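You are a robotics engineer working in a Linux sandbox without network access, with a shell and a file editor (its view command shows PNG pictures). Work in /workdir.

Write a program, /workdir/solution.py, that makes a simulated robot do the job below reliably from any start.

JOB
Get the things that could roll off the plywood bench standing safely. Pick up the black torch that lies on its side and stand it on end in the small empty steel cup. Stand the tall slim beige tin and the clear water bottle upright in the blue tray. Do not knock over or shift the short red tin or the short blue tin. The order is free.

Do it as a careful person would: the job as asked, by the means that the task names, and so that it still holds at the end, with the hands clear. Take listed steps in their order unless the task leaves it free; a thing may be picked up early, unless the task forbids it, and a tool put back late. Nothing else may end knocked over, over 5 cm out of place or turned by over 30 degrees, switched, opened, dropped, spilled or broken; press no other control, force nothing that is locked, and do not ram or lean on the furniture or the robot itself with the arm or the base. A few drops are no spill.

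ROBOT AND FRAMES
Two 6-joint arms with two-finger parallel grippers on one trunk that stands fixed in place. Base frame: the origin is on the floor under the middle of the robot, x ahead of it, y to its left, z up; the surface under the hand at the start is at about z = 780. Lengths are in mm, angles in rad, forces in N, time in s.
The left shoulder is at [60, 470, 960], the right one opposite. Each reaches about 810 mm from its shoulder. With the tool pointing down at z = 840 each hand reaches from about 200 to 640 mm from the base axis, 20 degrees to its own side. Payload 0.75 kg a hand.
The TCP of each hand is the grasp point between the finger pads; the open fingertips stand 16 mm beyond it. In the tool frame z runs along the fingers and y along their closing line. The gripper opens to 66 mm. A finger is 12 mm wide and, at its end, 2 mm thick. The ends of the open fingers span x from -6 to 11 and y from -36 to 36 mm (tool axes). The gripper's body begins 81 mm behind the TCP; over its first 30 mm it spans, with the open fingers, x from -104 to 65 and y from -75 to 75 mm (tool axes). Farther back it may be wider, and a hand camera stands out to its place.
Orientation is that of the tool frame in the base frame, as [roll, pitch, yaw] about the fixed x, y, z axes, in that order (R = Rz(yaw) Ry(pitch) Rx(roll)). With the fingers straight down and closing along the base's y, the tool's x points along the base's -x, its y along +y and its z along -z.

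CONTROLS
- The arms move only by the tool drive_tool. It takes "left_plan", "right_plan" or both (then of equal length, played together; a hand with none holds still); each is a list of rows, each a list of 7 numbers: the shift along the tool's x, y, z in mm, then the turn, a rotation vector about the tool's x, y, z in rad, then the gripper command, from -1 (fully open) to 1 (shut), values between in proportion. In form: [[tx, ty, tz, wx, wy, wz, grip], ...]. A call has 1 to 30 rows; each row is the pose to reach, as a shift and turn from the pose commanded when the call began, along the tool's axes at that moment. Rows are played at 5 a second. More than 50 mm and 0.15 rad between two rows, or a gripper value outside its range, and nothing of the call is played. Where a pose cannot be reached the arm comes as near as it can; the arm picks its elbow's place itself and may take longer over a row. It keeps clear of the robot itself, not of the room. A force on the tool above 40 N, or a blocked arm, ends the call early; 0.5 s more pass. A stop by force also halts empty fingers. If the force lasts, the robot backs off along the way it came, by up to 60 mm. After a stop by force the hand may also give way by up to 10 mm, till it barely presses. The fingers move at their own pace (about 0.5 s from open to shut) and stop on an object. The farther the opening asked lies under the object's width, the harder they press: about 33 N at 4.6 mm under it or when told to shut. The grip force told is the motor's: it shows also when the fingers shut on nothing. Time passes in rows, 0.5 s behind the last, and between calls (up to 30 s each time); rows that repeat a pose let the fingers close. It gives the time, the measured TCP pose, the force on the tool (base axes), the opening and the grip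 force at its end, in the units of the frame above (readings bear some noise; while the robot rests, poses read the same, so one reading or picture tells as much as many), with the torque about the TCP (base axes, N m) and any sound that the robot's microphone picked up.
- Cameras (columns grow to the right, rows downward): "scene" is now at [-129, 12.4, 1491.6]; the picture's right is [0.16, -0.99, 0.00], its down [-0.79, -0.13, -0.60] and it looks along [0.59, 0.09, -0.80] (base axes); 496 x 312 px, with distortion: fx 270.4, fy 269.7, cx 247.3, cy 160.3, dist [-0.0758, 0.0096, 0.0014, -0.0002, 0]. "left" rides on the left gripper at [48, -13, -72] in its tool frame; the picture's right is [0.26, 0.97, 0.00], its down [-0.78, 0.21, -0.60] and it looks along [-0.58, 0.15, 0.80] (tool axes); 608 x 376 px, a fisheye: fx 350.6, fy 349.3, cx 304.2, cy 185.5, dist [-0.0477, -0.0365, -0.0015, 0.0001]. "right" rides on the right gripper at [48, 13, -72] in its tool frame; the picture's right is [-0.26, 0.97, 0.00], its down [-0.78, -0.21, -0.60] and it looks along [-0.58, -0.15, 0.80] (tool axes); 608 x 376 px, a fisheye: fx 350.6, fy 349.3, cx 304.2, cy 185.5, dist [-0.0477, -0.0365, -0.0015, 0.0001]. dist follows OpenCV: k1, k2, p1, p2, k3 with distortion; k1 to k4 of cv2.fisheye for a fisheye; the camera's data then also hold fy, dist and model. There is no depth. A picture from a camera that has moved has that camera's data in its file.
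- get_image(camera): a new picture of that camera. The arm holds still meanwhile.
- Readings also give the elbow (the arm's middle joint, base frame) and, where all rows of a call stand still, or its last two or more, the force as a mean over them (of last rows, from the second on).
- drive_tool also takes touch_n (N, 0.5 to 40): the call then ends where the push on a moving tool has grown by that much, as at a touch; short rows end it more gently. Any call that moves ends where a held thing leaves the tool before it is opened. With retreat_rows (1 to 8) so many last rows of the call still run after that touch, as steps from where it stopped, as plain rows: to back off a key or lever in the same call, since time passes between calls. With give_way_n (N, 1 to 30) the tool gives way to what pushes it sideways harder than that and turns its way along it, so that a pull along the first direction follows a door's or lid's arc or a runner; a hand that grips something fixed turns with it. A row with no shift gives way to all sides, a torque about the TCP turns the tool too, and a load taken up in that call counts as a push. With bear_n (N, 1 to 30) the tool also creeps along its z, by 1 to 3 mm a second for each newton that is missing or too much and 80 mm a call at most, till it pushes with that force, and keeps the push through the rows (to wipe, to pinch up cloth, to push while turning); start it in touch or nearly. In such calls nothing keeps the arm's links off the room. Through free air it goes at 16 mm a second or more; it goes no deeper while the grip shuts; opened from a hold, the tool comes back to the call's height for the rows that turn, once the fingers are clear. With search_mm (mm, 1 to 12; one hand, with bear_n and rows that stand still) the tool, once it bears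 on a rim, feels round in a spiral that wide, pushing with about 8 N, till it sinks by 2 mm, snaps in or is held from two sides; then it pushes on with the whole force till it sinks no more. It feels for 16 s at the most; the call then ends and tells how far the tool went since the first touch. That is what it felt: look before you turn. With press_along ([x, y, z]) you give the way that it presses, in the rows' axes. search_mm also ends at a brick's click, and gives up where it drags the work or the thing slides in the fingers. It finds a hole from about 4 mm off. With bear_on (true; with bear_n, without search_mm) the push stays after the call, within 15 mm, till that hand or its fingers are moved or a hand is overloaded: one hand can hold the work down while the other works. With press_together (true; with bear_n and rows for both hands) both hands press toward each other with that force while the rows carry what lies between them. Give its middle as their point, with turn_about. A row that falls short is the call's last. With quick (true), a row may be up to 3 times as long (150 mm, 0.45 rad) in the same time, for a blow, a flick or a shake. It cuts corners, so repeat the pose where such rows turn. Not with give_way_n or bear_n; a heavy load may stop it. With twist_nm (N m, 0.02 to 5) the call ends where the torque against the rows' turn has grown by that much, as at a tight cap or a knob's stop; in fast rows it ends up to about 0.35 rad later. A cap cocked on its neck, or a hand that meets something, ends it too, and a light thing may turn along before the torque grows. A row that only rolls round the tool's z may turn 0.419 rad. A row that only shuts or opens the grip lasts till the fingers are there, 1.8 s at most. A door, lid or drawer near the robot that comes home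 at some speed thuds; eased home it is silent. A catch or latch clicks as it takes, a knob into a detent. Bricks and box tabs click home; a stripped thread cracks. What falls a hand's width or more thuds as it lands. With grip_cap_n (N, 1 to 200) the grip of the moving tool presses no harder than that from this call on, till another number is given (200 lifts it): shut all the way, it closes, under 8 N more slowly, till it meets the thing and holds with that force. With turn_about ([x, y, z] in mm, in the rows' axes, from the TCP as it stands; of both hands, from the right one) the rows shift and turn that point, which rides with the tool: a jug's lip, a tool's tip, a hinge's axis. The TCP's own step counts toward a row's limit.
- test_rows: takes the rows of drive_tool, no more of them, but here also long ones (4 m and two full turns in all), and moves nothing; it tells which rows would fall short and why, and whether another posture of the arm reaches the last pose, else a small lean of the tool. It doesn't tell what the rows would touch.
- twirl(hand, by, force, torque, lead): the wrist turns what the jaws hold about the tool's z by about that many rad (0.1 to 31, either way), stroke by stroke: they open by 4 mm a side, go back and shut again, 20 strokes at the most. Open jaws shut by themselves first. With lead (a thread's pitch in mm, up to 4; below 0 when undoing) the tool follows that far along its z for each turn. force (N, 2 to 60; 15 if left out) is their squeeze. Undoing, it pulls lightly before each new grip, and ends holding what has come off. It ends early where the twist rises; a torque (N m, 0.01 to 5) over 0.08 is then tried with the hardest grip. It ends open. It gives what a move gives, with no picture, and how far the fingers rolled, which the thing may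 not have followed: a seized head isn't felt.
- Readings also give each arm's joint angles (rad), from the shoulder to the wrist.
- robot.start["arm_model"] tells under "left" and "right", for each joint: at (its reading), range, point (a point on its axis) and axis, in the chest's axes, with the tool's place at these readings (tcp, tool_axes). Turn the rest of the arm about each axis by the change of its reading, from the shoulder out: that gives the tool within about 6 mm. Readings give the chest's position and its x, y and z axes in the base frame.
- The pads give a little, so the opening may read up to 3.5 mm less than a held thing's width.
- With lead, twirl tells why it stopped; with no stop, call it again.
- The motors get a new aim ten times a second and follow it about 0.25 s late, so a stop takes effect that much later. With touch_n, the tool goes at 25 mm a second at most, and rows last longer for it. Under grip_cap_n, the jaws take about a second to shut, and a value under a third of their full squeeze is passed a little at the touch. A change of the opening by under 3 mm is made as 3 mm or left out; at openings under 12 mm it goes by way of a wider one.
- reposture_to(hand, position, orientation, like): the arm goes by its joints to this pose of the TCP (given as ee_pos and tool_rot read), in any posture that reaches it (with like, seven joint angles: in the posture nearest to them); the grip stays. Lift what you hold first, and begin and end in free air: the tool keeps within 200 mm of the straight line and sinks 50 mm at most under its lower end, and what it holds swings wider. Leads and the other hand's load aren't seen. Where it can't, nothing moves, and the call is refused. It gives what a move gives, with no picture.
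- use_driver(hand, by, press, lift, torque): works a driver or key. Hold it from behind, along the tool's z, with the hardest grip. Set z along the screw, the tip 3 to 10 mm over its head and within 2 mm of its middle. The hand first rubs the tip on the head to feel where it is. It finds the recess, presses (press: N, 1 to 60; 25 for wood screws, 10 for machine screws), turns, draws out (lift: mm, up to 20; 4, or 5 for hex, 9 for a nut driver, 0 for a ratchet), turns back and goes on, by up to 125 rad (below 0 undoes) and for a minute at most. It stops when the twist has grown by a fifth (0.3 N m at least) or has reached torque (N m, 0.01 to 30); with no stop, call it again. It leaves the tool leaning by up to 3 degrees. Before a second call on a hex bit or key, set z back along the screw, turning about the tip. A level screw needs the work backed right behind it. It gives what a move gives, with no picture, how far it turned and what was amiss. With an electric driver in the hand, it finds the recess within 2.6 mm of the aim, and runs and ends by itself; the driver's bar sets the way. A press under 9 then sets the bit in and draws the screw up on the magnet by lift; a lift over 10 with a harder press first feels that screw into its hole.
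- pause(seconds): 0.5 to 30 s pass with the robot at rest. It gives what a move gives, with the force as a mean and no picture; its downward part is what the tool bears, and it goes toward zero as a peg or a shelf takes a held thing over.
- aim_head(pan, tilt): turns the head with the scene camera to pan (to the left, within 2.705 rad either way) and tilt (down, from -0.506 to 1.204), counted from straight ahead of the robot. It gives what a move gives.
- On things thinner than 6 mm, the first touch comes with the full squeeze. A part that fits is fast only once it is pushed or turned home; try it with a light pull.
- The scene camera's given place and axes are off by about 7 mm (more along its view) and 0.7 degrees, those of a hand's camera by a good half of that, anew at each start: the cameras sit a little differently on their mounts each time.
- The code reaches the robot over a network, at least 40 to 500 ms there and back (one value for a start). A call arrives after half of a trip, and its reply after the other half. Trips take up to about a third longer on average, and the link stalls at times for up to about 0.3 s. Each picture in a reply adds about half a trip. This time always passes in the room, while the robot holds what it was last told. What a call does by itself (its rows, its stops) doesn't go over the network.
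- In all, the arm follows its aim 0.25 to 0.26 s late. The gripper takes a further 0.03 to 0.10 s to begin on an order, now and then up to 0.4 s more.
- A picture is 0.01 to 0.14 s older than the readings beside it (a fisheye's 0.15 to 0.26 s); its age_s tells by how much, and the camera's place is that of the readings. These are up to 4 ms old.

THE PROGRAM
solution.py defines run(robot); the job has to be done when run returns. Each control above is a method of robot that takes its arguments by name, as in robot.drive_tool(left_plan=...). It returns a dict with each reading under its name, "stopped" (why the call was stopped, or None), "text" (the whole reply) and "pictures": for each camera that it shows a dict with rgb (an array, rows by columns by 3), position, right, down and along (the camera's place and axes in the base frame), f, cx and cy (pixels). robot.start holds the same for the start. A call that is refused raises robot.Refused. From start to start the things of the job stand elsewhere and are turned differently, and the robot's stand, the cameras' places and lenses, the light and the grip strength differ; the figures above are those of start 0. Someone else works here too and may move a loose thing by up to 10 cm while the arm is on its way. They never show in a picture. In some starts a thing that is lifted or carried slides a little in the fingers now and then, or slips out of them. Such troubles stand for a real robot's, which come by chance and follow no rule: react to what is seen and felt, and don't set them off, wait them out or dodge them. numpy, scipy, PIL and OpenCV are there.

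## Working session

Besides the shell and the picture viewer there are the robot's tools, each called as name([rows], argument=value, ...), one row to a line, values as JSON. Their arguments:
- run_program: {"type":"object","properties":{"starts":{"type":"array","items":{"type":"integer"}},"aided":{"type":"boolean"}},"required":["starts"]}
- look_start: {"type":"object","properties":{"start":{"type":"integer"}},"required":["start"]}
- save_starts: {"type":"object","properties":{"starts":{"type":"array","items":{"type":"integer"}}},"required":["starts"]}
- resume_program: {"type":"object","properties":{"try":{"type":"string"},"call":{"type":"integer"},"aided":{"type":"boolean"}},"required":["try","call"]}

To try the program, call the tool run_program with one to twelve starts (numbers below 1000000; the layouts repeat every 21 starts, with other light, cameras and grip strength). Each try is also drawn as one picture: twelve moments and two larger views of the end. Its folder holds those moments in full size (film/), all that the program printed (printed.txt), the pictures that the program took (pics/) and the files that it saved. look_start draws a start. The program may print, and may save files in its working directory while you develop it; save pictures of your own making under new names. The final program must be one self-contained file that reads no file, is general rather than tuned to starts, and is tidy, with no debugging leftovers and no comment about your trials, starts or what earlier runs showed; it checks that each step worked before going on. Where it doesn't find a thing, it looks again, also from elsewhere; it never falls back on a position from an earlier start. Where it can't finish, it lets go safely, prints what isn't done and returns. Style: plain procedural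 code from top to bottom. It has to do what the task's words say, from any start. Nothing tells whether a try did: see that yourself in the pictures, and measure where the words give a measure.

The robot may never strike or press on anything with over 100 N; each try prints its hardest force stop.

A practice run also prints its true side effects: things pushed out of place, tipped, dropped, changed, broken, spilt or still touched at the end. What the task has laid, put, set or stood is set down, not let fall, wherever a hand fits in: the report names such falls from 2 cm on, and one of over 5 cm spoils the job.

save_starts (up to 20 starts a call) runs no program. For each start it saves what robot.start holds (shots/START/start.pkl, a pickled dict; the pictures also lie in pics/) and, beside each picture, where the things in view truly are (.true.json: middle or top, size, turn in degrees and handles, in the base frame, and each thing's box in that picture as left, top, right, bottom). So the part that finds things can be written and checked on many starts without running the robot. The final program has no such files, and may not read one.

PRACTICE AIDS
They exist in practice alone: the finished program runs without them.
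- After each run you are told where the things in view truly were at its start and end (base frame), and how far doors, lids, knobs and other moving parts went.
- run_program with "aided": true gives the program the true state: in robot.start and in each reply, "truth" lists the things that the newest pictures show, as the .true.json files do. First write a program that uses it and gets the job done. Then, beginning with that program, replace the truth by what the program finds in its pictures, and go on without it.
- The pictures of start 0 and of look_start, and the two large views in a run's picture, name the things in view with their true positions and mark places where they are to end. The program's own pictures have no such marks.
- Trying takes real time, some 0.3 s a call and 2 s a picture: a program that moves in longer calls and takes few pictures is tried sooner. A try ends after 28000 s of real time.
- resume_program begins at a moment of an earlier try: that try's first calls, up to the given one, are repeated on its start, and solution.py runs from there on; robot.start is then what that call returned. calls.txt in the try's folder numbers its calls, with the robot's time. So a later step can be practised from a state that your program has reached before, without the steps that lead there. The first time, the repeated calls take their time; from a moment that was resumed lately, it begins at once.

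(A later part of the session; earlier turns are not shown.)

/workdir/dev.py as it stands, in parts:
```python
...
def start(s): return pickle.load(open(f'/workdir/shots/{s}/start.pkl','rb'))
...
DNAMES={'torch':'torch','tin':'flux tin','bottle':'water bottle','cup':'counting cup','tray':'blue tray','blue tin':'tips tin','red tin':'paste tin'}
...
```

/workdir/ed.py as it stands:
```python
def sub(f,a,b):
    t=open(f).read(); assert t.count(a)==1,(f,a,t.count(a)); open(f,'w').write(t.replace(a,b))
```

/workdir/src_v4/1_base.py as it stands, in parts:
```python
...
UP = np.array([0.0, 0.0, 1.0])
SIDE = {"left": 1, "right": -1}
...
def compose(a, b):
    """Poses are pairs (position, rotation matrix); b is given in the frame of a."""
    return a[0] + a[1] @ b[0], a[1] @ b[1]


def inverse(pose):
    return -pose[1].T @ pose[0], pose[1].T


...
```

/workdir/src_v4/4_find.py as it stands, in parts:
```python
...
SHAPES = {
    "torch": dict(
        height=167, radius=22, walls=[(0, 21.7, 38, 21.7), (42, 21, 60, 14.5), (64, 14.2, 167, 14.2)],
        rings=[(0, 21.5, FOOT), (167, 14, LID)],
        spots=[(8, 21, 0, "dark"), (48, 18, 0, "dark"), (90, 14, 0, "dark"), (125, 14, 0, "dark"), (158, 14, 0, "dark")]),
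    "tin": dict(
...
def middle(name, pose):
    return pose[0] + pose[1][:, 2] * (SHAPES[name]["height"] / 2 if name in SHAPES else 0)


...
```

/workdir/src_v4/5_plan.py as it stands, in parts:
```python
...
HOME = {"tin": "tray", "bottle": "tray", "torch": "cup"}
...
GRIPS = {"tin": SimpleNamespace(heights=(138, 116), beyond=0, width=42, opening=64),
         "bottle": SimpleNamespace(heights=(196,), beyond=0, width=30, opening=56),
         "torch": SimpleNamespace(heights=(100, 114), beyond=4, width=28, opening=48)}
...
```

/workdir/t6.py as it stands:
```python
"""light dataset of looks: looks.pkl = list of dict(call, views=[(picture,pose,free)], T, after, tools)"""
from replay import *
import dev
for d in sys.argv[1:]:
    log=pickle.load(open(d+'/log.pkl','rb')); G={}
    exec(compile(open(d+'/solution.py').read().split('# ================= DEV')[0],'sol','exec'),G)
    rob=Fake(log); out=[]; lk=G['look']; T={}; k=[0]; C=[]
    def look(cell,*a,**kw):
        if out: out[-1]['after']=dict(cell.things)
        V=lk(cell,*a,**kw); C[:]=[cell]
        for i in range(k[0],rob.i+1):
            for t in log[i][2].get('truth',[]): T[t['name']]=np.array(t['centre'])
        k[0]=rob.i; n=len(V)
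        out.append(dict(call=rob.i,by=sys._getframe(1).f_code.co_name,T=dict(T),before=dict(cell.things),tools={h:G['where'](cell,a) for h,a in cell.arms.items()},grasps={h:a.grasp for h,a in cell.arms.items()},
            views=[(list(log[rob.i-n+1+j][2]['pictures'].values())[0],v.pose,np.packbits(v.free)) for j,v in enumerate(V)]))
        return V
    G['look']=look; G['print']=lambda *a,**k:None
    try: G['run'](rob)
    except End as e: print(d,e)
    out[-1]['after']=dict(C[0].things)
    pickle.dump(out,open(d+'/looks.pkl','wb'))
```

run_program(starts=[4,8,13,15,16,17,18,30], aided=true)

```text
start 4: the program ran to its end; ended at 282 s after 201 calls; force stops 0; side effects: none; picture: runs/009_start4/film.png
truly, at the start (base frame, mm): torch middle [307.0, 184.0, 802.0], turned -29.0 degrees; counting cup middle [435.0, -23.0, 815.0], turned -7.0 degrees; flux tin middle [320.0, -9.0, 865.0], turned 75.0 degrees; blue tray middle [628.0, -74.0, 797.0], turned -89.0 degrees; water bottle middle [415.0, -228.0, 881.0], turned -15.0 degrees; paste tin middle [698.0, -72.0, 818.0], turned -179.0 degrees; lid middle [415.0, -228.0, 980.0], turned -15.0 degrees; tips tin middle [480.0, 250.0, 805.0], turned 180.0 degrees; greasy nozzle middle [545.0, 149.0, 800.0], turned -164.0 degrees; red tray middle [610.0, -250.0, 797.0], turned -90.0 degrees; greasy nozzle middle [547.0, 202.0, 800.0], turned -66.0 degrees; greasy nozzle middle [588.0, 151.0, 800.0], turned -2.0 degrees; greasy nozzle middle [543.0, 251.0, 800.0], turned -58.0 degrees; greasy nozzle middle [588.0, 197.0, 800.0], turned 119.0 degrees; greasy nozzle middle [588.0, 249.0, 800.0], turned 70.0 degrees; ultrasonic cleaner power switch middle [659.0, 135.0, 830.0], turned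 to 0.0 degrees (shut 0.0, open 90.0)
truly, at the end (base frame, mm): torch middle [435.0, -26.0, 866.0], turned -75.0 degrees; counting cup middle [435.0, -23.0, 815.0], turned -7.0 degrees; flux tin middle [545.0, -33.0, 868.0], turned 138.0 degrees; blue tray middle [628.0, -74.0, 797.0], turned -89.0 degrees; water bottle middle [555.0, -109.0, 884.0], turned -17.0 degrees; paste tin middle [698.0, -72.0, 818.0], turned -179.0 degrees; lid middle [555.0, -109.0, 983.0], turned -17.0 degrees; tips tin middle [480.0, 250.0, 805.0], turned 180.0 degrees; greasy nozzle middle [543.0, 251.0, 800.0], turned -58.0 degrees; magnetised punch middle [570.0, 422.0, 802.0], turned -83.0 degrees; magnetised punch middle [564.0, 478.0, 802.0], turned -25.0 degrees; greasy nozzle middle [547.0, 202.0, 800.0], turned -66.0 degrees; greasy nozzle middle [588.0, 249.0, 800.0], turned 70.0 degrees
truly, parts that move: ultrasonic cleaner power switch turns from 0 (shut) to 90 (open) degrees: 0 at the start, 0 to 0 on the way, 0 at the end; ultrasonic cleaner lid turns from 0 (shut) to 105 (open) degrees: -0 at the start, -0 to -0 on the way, -0 at the end
Done: the torch stands in the cup, and the tin and the bottle stand in the tray.

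start 8: the program ran to its end; ended at 299 s after 221 calls; force stops 0; side effects: none; picture: runs/009_start8/film.png
truly, at the start (base frame, mm): torch middle [334.0, 64.0, 802.0], turned 51.0 degrees; counting cup middle [480.0, 100.0, 815.0], turned -180.0 degrees; flux tin middle [358.0, -70.0, 865.0], turned -60.0 degrees; blue tray middle [640.0, -70.0, 797.0], turned -90.0 degrees; water bottle middle [450.0, -125.0, 881.0], turned 148.0 degrees; paste tin middle [710.0, -70.0, 818.0], turned -180.0 degrees; lid middle [450.0, -125.0, 980.0], turned 148.0 degrees; tips tin middle [480.0, 250.0, 805.0], turned -180.0 degrees; greasy nozzle middle [544.0, 149.0, 800.0], turned -164.0 degrees; greasy nozzle middle [547.0, 202.0, 800.0], turned -66.0 degrees; greasy nozzle middle [543.0, 251.0, 800.0], turned -58.0 degrees; greasy nozzle middle [588.0, 151.0, 800.0], turned -2.0 degrees; greasy nozzle middle [588.0, 197.0, 800.0], turned 119.0 degrees; greasy nozzle middle [587.0, 249.0, 800.0], turned 70.0 degrees; red tray middle [610.0, -250.0, 797.0], turned -90.0 degrees; ultrasonic cleaner power switch middle [659.0, 135.0, 830.0], turned to 0.0 degrees (shut 0.0, open 90.0)
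truly, at the end (base frame, mm): torch middle [477.0, 98.0, 866.0], turned 35.0 degrees; counting cup middle [480.0, 100.0, 815.0], turned 180.0 degrees; flux tin middle [558.0, -24.0, 868.0], turned -30.0 degrees; blue tray middle [640.0, -70.0, 797.0], turned -90.0 degrees; water bottle middle [567.0, -103.0, 884.0], turned 105.0 degrees; paste tin middle [710.0, -70.0, 818.0], turned -180.0 degrees; tips tin middle [480.0, 250.0, 805.0], turned -180.0 degrees; lid middle [567.0, -103.0, 983.0], turned 105.0 degrees; greasy nozzle middle [543.0, 251.0, 800.0], turned -58.0 degrees; magnetised punch middle [570.0, 422.0, 802.0], turned -83.0 degrees; magnetised punch middle [564.0, 479.0, 802.0], turned -25.0 degrees; greasy nozzle middle [547.0, 202.0, 800.0], turned -66.0 degrees; greasy nozzle middle [587.0, 249.0, 800.0], turned 70.0 degrees
truly, parts that move: ultrasonic cleaner power switch turns from 0 (shut) to 90 (open) degrees: 0 at the start, 0 to 0 on the way, 0 at the end; ultrasonic cleaner lid turns from 0 (shut) to 105 (open) degrees: -0 at the start, -0 to -0 on the way, -0 at the end
Starting over: the torch is no longer where it was.
Done: the torch stands in the cup, and the tin and the bottle stand in the tray.

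start 13: the program ran to its end; ended at 254 s after 204 calls; force stops 0; side effects: none; picture: runs/009_start13/film.png
truly, at the start (base frame, mm): torch middle [331.0, 27.0, 802.0], turned -161.0 degrees; counting cup middle [480.0, 100.0, 815.0], turned 180.0 degrees; flux tin middle [466.0, -44.0, 865.0], turned -88.0 degrees; blue tray middle [640.0, -70.0, 797.0], turned -90.0 degrees; water bottle middle [358.0, -116.0, 881.0], turned -162.0 degrees; paste tin middle [710.0, -70.0, 818.0], turned 180.0 degrees; lid middle [358.0, -116.0, 980.0], turned -162.0 degrees; tips tin middle [480.0, 250.0, 805.0], turned 180.0 degrees; red tray middle [610.0, -250.0, 797.0], turned -90.0 degrees; greasy nozzle middle [545.0, 149.0, 800.0], turned -164.0 degrees; greasy nozzle middle [547.0, 202.0, 800.0], turned -66.0 degrees; greasy nozzle middle [543.0, 251.0, 800.0], turned -58.0 degrees; greasy nozzle middle [588.0, 151.0, 800.0], turned -2.0 degrees; greasy nozzle middle [588.0, 197.0, 800.0], turned 119.0 degrees
truly, at the end (base frame, mm): torch middle [485.0, 100.0, 866.0], turned 32.0 degrees; counting cup middle [480.0, 100.0, 815.0], turned 180.0 degrees; flux tin middle [558.0, -24.0, 868.0], turned -125.0 degrees; blue tray middle [640.0, -70.0, 797.0], turned -90.0 degrees; water bottle middle [589.0, -105.0, 884.0], turned -114.0 degrees; paste tin middle [710.0, -70.0, 818.0], turned 180.0 degrees; tips tin middle [480.0, 250.0, 805.0], turned 180.0 degrees; lid middle [589.0, -105.0, 983.0], turned -114.0 degrees; greasy nozzle middle [543.0, 251.0, 800.0], turned -58.0 degrees; magnetised punch middle [570.0, 422.0, 802.0], turned -83.0 degrees; magnetised punch middle [564.0, 478.0, 802.0], turned -25.0 degrees; greasy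 nozzle middle [547.0, 202.0, 800.0], turned -66.0 degrees; greasy nozzle middle [588.0, 249.0, 800.0], turned 70.0 degrees
truly, parts that move: ultrasonic cleaner power switch turns from 0 (shut) to 90 (open) degrees: 0 at the start, 0 to 0 on the way, 0 at the end; ultrasonic cleaner lid turns from 0 (shut) to 105 (open) degrees: -0 at the start, -0 to -0 on the way, -0 at the end
Done: the torch stands in the cup, and the tin and the bottle stand in the tray.

start 15: the program ran to its end; ended at 294 s after 209 calls; force stops 0; side effects: none; picture: runs/009_start15/film.png
truly, at the start (base frame, mm): torch middle [334.0, 154.0, 802.0], turned -81.0 degrees; counting cup middle [480.0, 100.0, 815.0], turned -180.0 degrees; flux tin middle [327.0, -51.0, 865.0], turned 33.0 degrees; blue tray middle [640.0, -70.0, 797.0], turned -90.0 degrees; water bottle middle [279.0, -163.0, 881.0], turned 19.0 degrees; paste tin middle [710.0, -70.0, 818.0], turned -180.0 degrees; lid middle [279.0, -163.0, 980.0], turned 19.0 degrees; tips tin middle [480.0, 250.0, 805.0], turned -180.0 degrees; greasy nozzle middle [544.0, 149.0, 800.0], turned -164.0 degrees; greasy nozzle middle [547.0, 202.0, 800.0], turned -66.0 degrees; greasy nozzle middle [543.0, 251.0, 800.0], turned -58.0 degrees; greasy nozzle middle [588.0, 151.0, 800.0], turned -2.0 degrees; greasy nozzle middle [588.0, 197.0, 800.0], turned 119.0 degrees; greasy nozzle middle [587.0, 249.0, 800.0], turned 70.0 degrees; ultrasonic cleaner power switch middle [659.0, 135.0, 830.0], turned to 0.0 degrees (shut 0.0, open 90.0); red tray middle [610.0, -250.0, 797.0], turned -90.0 degrees
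truly, at the end (base frame, mm): torch middle [478.0, 96.0, 866.0], turned 14.0 degrees; counting cup middle [480.0, 100.0, 815.0], turned 180.0 degrees; flux tin middle [556.0, -117.0, 868.0], turned 46.0 degrees; blue tray middle [640.0, -70.0, 797.0], turned -90.0 degrees; water bottle middle [565.0, -30.0, 884.0], turned 37.0 degrees; paste tin middle [710.0, -70.0, 818.0], turned -180.0 degrees; tips tin middle [480.0, 250.0, 805.0], turned -180.0 degrees; greasy nozzle middle [543.0, 251.0, 800.0], turned -58.0 degrees; magnetised punch middle [570.0, 422.0, 802.0], turned -83.0 degrees; magnetised punch middle [564.0, 479.0, 802.0], turned -25.0 degrees; lid middle [565.0, -30.0, 983.0], turned 37.0 degrees; greasy nozzle middle [547.0, 202.0, 800.0], turned -66.0 degrees; greasy nozzle middle [587.0, 249.0, 800.0], turned 70.0 degrees
truly, parts that move: ultrasonic cleaner power switch turns from 0 (shut) to 90 (open) degrees: 0 at the start, 0 to 0 on the way, 0 at the end; ultrasonic cleaner lid turns from 0 (shut) to 105 (open) degrees: -0 at the start, -0 to -0 on the way, -0 at the end
Done: the torch stands in the cup, and the tin and the bottle stand in the tray.

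start 16: the program ran to its end; ended at 261 s after 210 calls; force stops 0; side effects: none; picture: runs/009_start16/film.png
truly, at the start (base frame, mm): torch middle [264.0, 146.0, 802.0], turned 84.0 degrees; counting cup middle [389.0, 113.0, 815.0], turned -4.0 degrees; flux tin middle [315.0, 1.0, 865.0], turned -165.0 degrees; blue tray middle [640.0, -70.0, 797.0], turned -90.0 degrees; water bottle middle [435.0, -261.0, 881.0], turned -96.0 degrees; paste tin middle [710.0, -70.0, 818.0], turned -180.0 degrees; lid middle [435.0, -261.0, 980.0], turned -96.0 degrees; tips tin middle [480.0, 250.0, 805.0], turned -180.0 degrees; red tray middle [610.0, -250.0, 797.0], turned -90.0 degrees; greasy nozzle middle [544.0, 149.0, 800.0], turned -164.0 degrees; greasy nozzle middle [547.0, 202.0, 800.0], turned -66.0 degrees; greasy nozzle middle [543.0, 251.0, 800.0], turned -58.0 degrees; greasy nozzle middle [588.0, 151.0, 800.0], turned -2.0 degrees; greasy nozzle middle [588.0, 197.0, 800.0], turned 119.0 degrees
truly, at the end (base frame, mm): torch middle [391.0, 113.0, 866.0], turned 103.0 degrees; counting cup middle [389.0, 113.0, 815.0], turned -4.0 degrees; flux tin middle [558.0, -117.0, 868.0], turned 176.0 degrees; blue tray middle [640.0, -70.0, 797.0], turned -90.0 degrees; water bottle middle [568.0, -33.0, 884.0], turned -16.0 degrees; paste tin middle [710.0, -70.0, 818.0], turned -180.0 degrees; tips tin middle [480.0, 250.0, 805.0], turned -180.0 degrees; greasy nozzle middle [543.0, 251.0, 800.0], turned -58.0 degrees; magnetised punch middle [570.0, 422.0, 802.0], turned -83.0 degrees; magnetised punch middle [564.0, 479.0, 802.0], turned -25.0 degrees; lid middle [568.0, -33.0, 983.0], turned -16.0 degrees; greasy nozzle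 middle [547.0, 202.0, 800.0], turned -66.0 degrees; greasy nozzle middle [587.0, 249.0, 800.0], turned 70.0 degrees
truly, parts that move: ultrasonic cleaner power switch turns from 0 (shut) to 90 (open) degrees: 0 at the start, 0 to 0 on the way, 0 at the end; ultrasonic cleaner lid turns from 0 (shut) to 105 (open) degrees: -0 at the start, -0 to -0 on the way, -0 at the end
Done: the torch stands in the cup, and the tin and the bottle stand in the tray.

start 17: the program ran to its end; ended at 313 s after 210 calls; force stops 0; side effects: none; picture: runs/009_start17/film.png
truly, at the start (base frame, mm): torch middle [259.0, 116.0, 802.0], turned 99.0 degrees; counting cup middle [480.0, 100.0, 815.0], turned -180.0 degrees; flux tin middle [476.0, -137.0, 865.0], turned 18.0 degrees; blue tray middle [640.0, -70.0, 797.0], turned -90.0 degrees; water bottle middle [326.0, -108.0, 881.0], turned 52.0 degrees; paste tin middle [710.0, -70.0, 818.0], turned -180.0 degrees; lid middle [326.0, -108.0, 980.0], turned 52.0 degrees; tips tin middle [480.0, 250.0, 805.0], turned -180.0 degrees; red tray middle [610.0, -250.0, 797.0], turned -90.0 degrees; greasy nozzle middle [544.0, 149.0, 800.0], turned -164.0 degrees; greasy nozzle middle [547.0, 202.0, 800.0], turned -66.0 degrees; greasy nozzle middle [543.0, 251.0, 800.0], turned -58.0 degrees; greasy nozzle middle [588.0, 151.0, 800.0], turned -2.0 degrees; greasy nozzle middle [588.0, 197.0, 800.0], turned 119.0 degrees
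truly, at the end (base frame, mm): torch middle [479.0, 99.0, 866.0], turned 45.0 degrees; counting cup middle [480.0, 100.0, 815.0], turned -180.0 degrees; flux tin middle [559.0, -114.0, 868.0], turned -2.0 degrees; blue tray middle [640.0, -70.0, 797.0], turned -90.0 degrees; water bottle middle [570.0, -34.0, 884.0], turned 91.0 degrees; paste tin middle [710.0, -70.0, 818.0], turned 180.0 degrees; tips tin middle [480.0, 250.0, 805.0], turned -180.0 degrees; greasy nozzle middle [543.0, 251.0, 800.0], turned -58.0 degrees; magnetised punch middle [570.0, 422.0, 802.0], turned -83.0 degrees; magnetised punch middle [564.0, 479.0, 802.0], turned -25.0 degrees; lid middle [570.0, -34.0, 983.0], turned 91.0 degrees; greasy nozzle middle [547.0, 202.0, 800.0], turned -66.0 degrees
truly, parts that move: ultrasonic cleaner power switch turns from 0 (shut) to 90 (open) degrees: 0 at the start, 0 to 0 on the way, 0 at the end; ultrasonic cleaner lid turns from 0 (shut) to 105 (open) degrees: -0 at the start, -0 to -0 on the way, -0 at the end
Done: the torch stands in the cup, and the tin and the bottle stand in the tray.

start 18: the program ran to its end; ended at 334 s after 202 calls; force stops 0; side effects: none; picture: runs/009_start18/film.png
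truly, at the start (base frame, mm): torch middle [298.0, 181.0, 802.0], turned -129.0 degrees; counting cup middle [456.0, -21.0, 815.0], turned 180.0 degrees; flux tin middle [427.0, -133.0, 865.0], turned 84.0 degrees; blue tray middle [640.0, -70.0, 797.0], turned -90.0 degrees; water bottle middle [342.0, -81.0, 881.0], turned -93.0 degrees; paste tin middle [710.0, -70.0, 818.0], turned -180.0 degrees; lid middle [342.0, -81.0, 980.0], turned -93.0 degrees; tips tin middle [480.0, 250.0, 805.0], turned -180.0 degrees; greasy nozzle middle [544.0, 149.0, 800.0], turned -164.0 degrees; greasy nozzle middle [547.0, 202.0, 800.0], turned -66.0 degrees; greasy nozzle middle [588.0, 151.0, 800.0], turned -2.0 degrees; greasy nozzle middle [543.0, 251.0, 800.0], turned -58.0 degrees; greasy nozzle middle [588.0, 197.0, 800.0], turned 119.0 degrees; ultrasonic cleaner power switch middle [659.0, 135.0, 830.0], turned to 0.0 degrees (shut 0.0, open 90.0); greasy nozzle middle [587.0, 249.0, 800.0], turned 70.0 degrees
truly, at the end (base frame, mm): torch middle [458.0, -20.0, 866.0], turned -74.0 degrees; counting cup middle [456.0, -21.0, 815.0], turned 180.0 degrees; flux tin middle [557.0, -116.0, 868.0], turned 49.0 degrees; blue tray middle [640.0, -70.0, 797.0], turned -90.0 degrees; water bottle middle [570.0, -33.0, 884.0], turned -177.0 degrees; paste tin middle [710.0, -70.0, 818.0], turned 180.0 degrees; tips tin middle [480.0, 250.0, 805.0], turned -180.0 degrees; greasy nozzle middle [543.0, 251.0, 800.0], turned -58.0 degrees; magnetised punch middle [570.0, 422.0, 802.0], turned -83.0 degrees; magnetised punch middle [564.0, 479.0, 802.0], turned -25.0 degrees; greasy nozzle middle [547.0, 202.0, 800.0], turned -66.0 degrees; lid middle [570.0, -33.0, 983.0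], turned -177.0 degrees; greasy nozzle middle [587.0, 249.0, 800.0], turned 70.0 degrees
truly, parts that move: ultrasonic cleaner power switch turns from 0 (shut) to 90 (open) degrees: 0 at the start, 0 to 0 on the way, 0 at the end; ultrasonic cleaner lid turns from 0 (shut) to 105 (open) degrees: -0 at the start, -0 to -0 on the way, -0 at the end
Done: the torch stands in the cup, and the tin and the bottle stand in the tray.

start 30: the program ran to its end; ended at 251 s after 200 calls; force stops 0; side effects: none; picture: runs/009_start30/film.png
truly, at the start (base frame, mm): torch middle [373.0, 91.0, 802.0], turned 92.0 degrees; counting cup middle [480.0, 100.0, 815.0], turned -180.0 degrees; flux tin middle [454.0, 5.0, 865.0], turned 3.0 degrees; blue tray middle [640.0, -70.0, 797.0], turned -90.0 degrees; water bottle middle [412.0, -111.0, 881.0], turned -106.0 degrees; paste tin middle [710.0, -70.0, 818.0], turned -180.0 degrees; lid middle [412.0, -111.0, 980.0], turned -106.0 degrees; tips tin middle [480.0, 250.0, 805.0], turned -180.0 degrees; greasy nozzle middle [544.0, 149.0, 800.0], turned -164.0 degrees; greasy nozzle middle [547.0, 202.0, 800.0], turned -66.0 degrees; greasy nozzle middle [543.0, 251.0, 800.0], turned -58.0 degrees; greasy nozzle middle [588.0, 151.0, 800.0], turned -2.0 degrees; greasy nozzle middle [588.0, 197.0, 800.0], turned 119.0 degrees; greasy nozzle middle [587.0, 249.0, 800.0], turned 70.0 degrees; ultrasonic cleaner power switch middle [659.0, 135.0, 830.0], turned to 0.0 degrees (shut 0.0, open 90.0); red tray middle [610.0, -250.0, 797.0], turned -90.0 degrees
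truly, at the end (base frame, mm): torch middle [478.0, 99.0, 866.0], turned 40.0 degrees; counting cup middle [480.0, 100.0, 815.0], turned 180.0 degrees; flux tin middle [557.0, -22.0, 868.0], turned 13.0 degrees; blue tray middle [640.0, -70.0, 797.0], turned -90.0 degrees; water bottle middle [571.0, -103.0, 884.0], turned -165.0 degrees; paste tin middle [710.0, -70.0, 818.0], turned 180.0 degrees; tips tin middle [480.0, 250.0, 805.0], turned -180.0 degrees; lid middle [571.0, -103.0, 983.0], turned -165.0 degrees; greasy nozzle middle [543.0, 251.0, 800.0], turned -58.0 degrees; magnetised punch middle [570.0, 422.0, 802.0], turned -83.0 degrees; magnetised punch middle [564.0, 479.0, 802.0], turned -25.0 degrees; greasy nozzle middle [547.0, 202.0, 800.0], turned -66.0 degrees; greasy nozzle middle [587.0, 249.0, 800.0], turned 70.0 degrees
truly, parts that move: ultrasonic cleaner power switch turns from 0 (shut) to 90 (open) degrees: 0 at the start, 0 to 0 on the way, 0 at the end; ultrasonic cleaner lid turns from 0 (shut) to 105 (open) degrees: -0 at the start, -0 to -0 on the way, -0 at the end
Done: the torch stands in the cup, and the tin and the bottle stand in the tray.
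```

```bash
cd /workdir; export OMP_NUM_THREADS=1; rm -rf src_v4; cp -r src src_v4; sed -i "s#runs/00\[678\]_\*#'+sys.argv[1]+'#" t13.py; python3 t13.py 'runs/009_*'; grep -il "slid\|slip\|left the" runs/00[6-9]*/calls.txt; head -5 runs/009_start4/calls.txt | cut -c1-200
```

```text
009_start13  | fl 51 50 49 51 52 50 51 52 52 | wa 96 98 99 99 98 97 98 98 | to 11 10 16 15 15 15 16 15 15 16
009_start15  | fl 52 52 54 53 54 53 54 53 | wa 90 92 93 92 94 94 93 93 | to 13 12 42 43 41 41 41 41 41
009_start16  | fl 48 47 47 46 48 48 48 49 48 | wa 88 87 94 94 95 94 95 93 | to 23 23 23 33 33 32 33 34 33 35 34
009_start17  | fl 50 50 50 52 51 51 51 50 | wa 91 90 89 89 90 89 91 91 91 91 92 92 | to 14 13 14 21 21 22 21 20 21 20
009_start18  | fl 46 48 53 52 52 51 50 51 | wa 90 93 104 101 101 101 100 99 | to 34 32 35 35 36 35 35 34 33 33
009_start30  | wa 87 88 95 94 93 94 92 92 | fl 61 59 59 57 58 58 58 58 59 | to 13 12 12 34 33 33 31 31 31
009_start4  | wa 105 108 108 108 107 107 107 107 | fl 53 53 53 52 52 53 54 52 53 53 | to 11 10 13 13 13 13 13 13 12
009_start8  | wa 104 106 98 100 98 99 98 99 | fl 52 51 50 47 50 50 50 50 51 | to 18 18 18 18 17 16 16 17
0.8 1 [27.7 27.7 27.7] x sin [17.8 17.8]
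0.9 2 [22.7 23.7 23.9] x sin [16.9 17.1]
1.0 33 [24.8 27.1 30. ] x sin [20.  23.5]
1.1 73 [ 7.7 23.8 28.5] x sin [19. 23.]
1.2 81 [ 9.8 21.9 24. ] x sin [19.1 21.4]
1.3 55 [ 9.  20.4 23.3] x sin [18.6 20.9]
1.4 57 [ 8.2 19.7 21.3] x sin [18.7 20.4]
1.5 63 [18.1 20.4 21.4] x sin [19.7 21. ]
1.6 74 [16.2 19.5 21.1] x sin [19.3 20.9]
1.7 88 [14.1 15.5 18.4] x sin [15.5 18.4]
1.8 19 [ 7.1 10.  16.5] x sin [10.  16.5]
1.9 6 [11.3 14.9 18.1] x sin [14.7 17.9]
2.0 5 [11.4 13.8 15.1] x sin [13.4 14.6]
1 1.2 s aim_head
2 3.5 s reposture_to
3 5.6 s reposture_to
4 5.8 s get_image
5 8.1 s reposture_to
```

View /workdir/runs/009_start13/film.png

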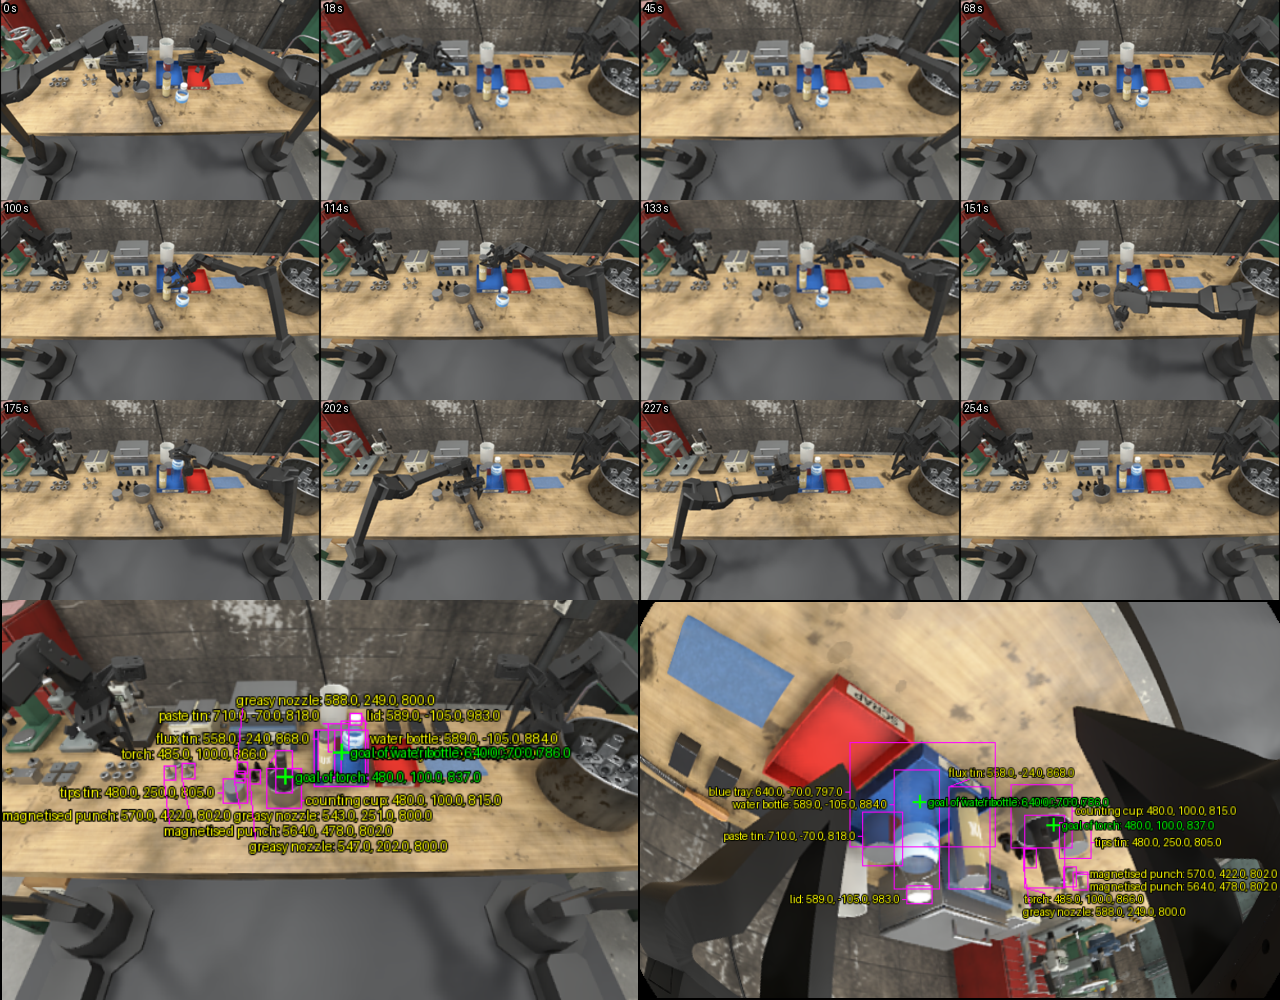

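```bash
cd /workdir; export OMP_NUM_THREADS=1; (python3 t6.py runs/009_start{15,18} > v/t6a.txt 2>&1 &) ; python3 t6.py runs/009_start{30,8} > v/t6b.txt 2>&1; while pgrep -f t6.py >/dev/null; do sleep 3; done; cat > t15.py <<'EOF'
from dev import *
for d in sys.argv[1:]:
    L=pickle.load(open(d+'/looks.pkl','rb')); s=''; last=None
    off=np.median([middle(n,o['after'][n])-o['T'][DNAMES[n]] for o in L if o['by']=='survey' for n in ('tin','cup','blue tin')],0)
    for o in L:
        if o['by']!='check_load': continue
        n,h=min(itertools.product(HOME,SIDE),key=lambda a:np.linalg.norm(o['after'][a[0]][0]+o['after'][a[0]][1][:,2]*GRIPS[a[0]].heights[0]-o['tools'][a[1]][0]))
        tool=o['tools'][h]; pose=o['after'][n]; Tc=o['T'][DNAMES[n]]+off+(2*UP if n=='bottle' else 0)
        if n!=last: s+=' | %s grip %.0f:'%(n,o['grasps'][h][0][2]); last=n
        s+=' %.0f/%.0f'%((tool[0]-Tc)@pose[1][:,2]+SHAPES[n]['height']/2,compose(inverse(pose),tool)[0][2])
    print(d[5:],s)
EOF
python3 t15.py $(dirname runs/00[789]*/looks.pkl)
```

```text
007_start11  | bottle grip 195: 196/193 197/193 196/193 | tin grip 138: 139/138 138/137 138/137 | torch grip 110: 113/115 113/114 114/115 114/112 113/115
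007_start14  | bottle grip 196: 197/195 196/195 196/194 | tin grip 140: 141/139 140/139 141/138 | torch grip 108: 107/111 105/104 106/104 106/109
007_start19  | bottle grip 197: 197/197 196/196 195/196 | tin grip 139: 139/138 139/139 139/139 | torch grip 112: 115/112 112/117 113/117
007_start2  | tin grip 139: 142/140 141/139 141/122 142/126 141/139 144/141 | bottle grip 196: 198/196 197/195 196/196 | torch grip 108: 113/111 113/111 113/114 113/93 112/91 113/111 113/115 113/114 114/114
007_start20  | tin grip 135: 134/135 135/135 136/133 | bottle grip 194: 193/193 194/194 193/194 | torch grip 111: 109/111 109/112 108/110 109/112 109/112 108/111 109/112 108/112
007_start6  | tin grip 137: 137/137 138/137 139/137 | bottle grip 198: 198/199 199/198 198/196 | torch grip 110: 114/111 116/112 121/116 121/125
008_start1  | tin grip 140: 141/140 141/140 141/140 141/139 | bottle grip 197: 194/196 194/193 195/193 193/192 | torch grip 100: 103/98 101/100 100/102 102/104
008_start10  | bottle grip 198: 196/197 196/195 197/197 195/196 | tin grip 139: 140/139 142/141 143/141 142/141 | torch grip 103: 102/104 100/97 101/98 100/106
008_start12  | tin grip 143: 144/144 145/142 144/143 144/143 | bottle grip 195: 194/190 195/191 195/192 194/194 | torch grip 102: 106/103 102/105 103/105 102/105
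008_start3  | tin grip 141: 141/142 142/139 142/139 140/139 | bottle grip 194: 194/189 195/194 195/194 195/194 | torch grip 103: 102/103 100/97 100/97 100/103
008_start5  | tin grip 137: 139/136 139/136 138/136 139/136 | bottle grip 196: 199/195 196/194 197/194 196/194 | torch grip 102: 108/106 106/101 106/101 106/108
008_start7  | tin grip 139: 140/138 140/138 140/138 139/138 | bottle grip 194: 196/195 195/192 194/193 195/195 | torch grip 103: 107/103 108/104 107/104 107/110
008_start9  | bottle grip 197: 197/195 196/195 196/195 196/196 | tin grip 138: 137/137 135/136 137/135 135/136 | torch grip 103: 104/103 104/95 104/85 104/71 104/69 105/70 104/70 143/129 144/130 142/143 142/146 143/147
009_start15  | tin grip 139: 138/140 140/140 141/140 141/140 | bottle grip 195: 192/196 192/195 193/191 193/196 | torch grip 99: 96/93 120/116 120/125 121/125
009_start18  | tin grip 135: 137/136 138/138 139/138 138/136 | bottle grip 197: 197/196 196/196 197/196 196/195 | torch grip 104: 100/104 101/104 102/99 100/103
009_start30  | bottle grip 195: 194/195 194/195 194/195 193/195 | tin grip 139: 141/139 141/140 141/139 141/139 | torch grip 101: 103/102 110/108 110/111 110/112
009_start8  | bottle grip 190: 189/189 189/189 190/190 189/189 | tin grip 135: 137/136 137/135 138/135 139/134 | torch grip 105: 100/104 103/101 102/104 102/104
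```

```bash
cd /workdir; export OMP_NUM_THREADS=1
cat > build.py <<'EOF'
import glob,sys,pickle
t='\n'.join(open(f).read().rstrip('\n')+'\n' for f in sorted(glob.glob('/workdir/src/*.py')))
if 'final' not in sys.argv:
    drops={}
    for a in sys.argv[2:] if 'drop' in sys.argv else []:
        s,thing,phase,frac=a.split(':')
        drops[tuple(round(v/3) for v in pickle.load(open(f'/workdir/shots/{s}/start.pkl','rb'))['left_ee_pos'])]=(thing,phase,float(frac))
    t+=open('/workdir/devwrap.py').read()+'_DROPS=%r\n'%drops
open('/workdir/solution.py','w').write(t)
EOF
cat > devwrap.py <<'EOF'

# ================= DEV WRAPPER
import pickle as _pk, traceback as _tb, sys as _sys
_LOG=[]; _EV=[]
class _Rec:
    def __init__(s,r):
        s.r=r; s.start=r.start; s.Refused=r.Refused; _LOG.append(('start',{},r.start)); s.drop=None
        for k,v in _DROPS.items():
            if max(abs(a-b/3) for a,b in zip(k,r.start['left_ee_pos']))<1.2: s.drop=v
    def inject(s,k):
        f=_sys._getframe(3); by=f.f_code.co_name
        if by=='reach': f=f.f_back; phase='lift'
        else: phase='across'
        if f.f_code.co_name!='carry' or (f.f_locals['name'],phase)!=s.drop[:2]: return None
        (key,rows),=k.items(); m=max(1,round(len(rows)*s.drop[2])); print('INJECTED DROP',s.drop,len(_LOG)); s.drop=None
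        s.r.drive_tool(**{key:rows[:m]})
        r=dict(s.r.drive_tool(**{key:[[0]*6+[-0.8]]*4+[[0]*6+[1]]*4})); r['stopped']='the held thing left the tool'
        return r
    def __getattr__(s,n):
        def f(**k):
            try: r=(s.inject(k) if n=='drive_tool' and s.drop else None) or getattr(s.r,n)(**k)
            except s.r.Refused as e:
                _LOG.append((n,k,{'refused':str(e)})); raise
            _LOG.append((n,k,r)); return r
        return f
_run=run
def run(robot):
    try: _run(_Rec(robot))
    except Exception: _tb.print_exc()
    finally: _pk.dump(_LOG,open('log.pkl','wb'))
EOF
python3 build.py drop 21:torch:lift:0.7 22:torch:across:0.5 23:torch:across:0.9 24:tin:across:0.4 25:bottle:across:0.4 26:tin:across:1.0; tail -1 solution.py
```

```text
_DROPS={(108, 48, 345): ('torch', 'lift', 0.7), (114, 29, 345): ('torch', 'across', 0.5), (116, 25, 345): ('torch', 'across', 0.9), (93, 27, 368): ('tin', 'across', 0.4), (110, 44, 345): ('bottle', 'across', 0.4), (115, 25, 345): ('tin', 'across', 1.0)}
```

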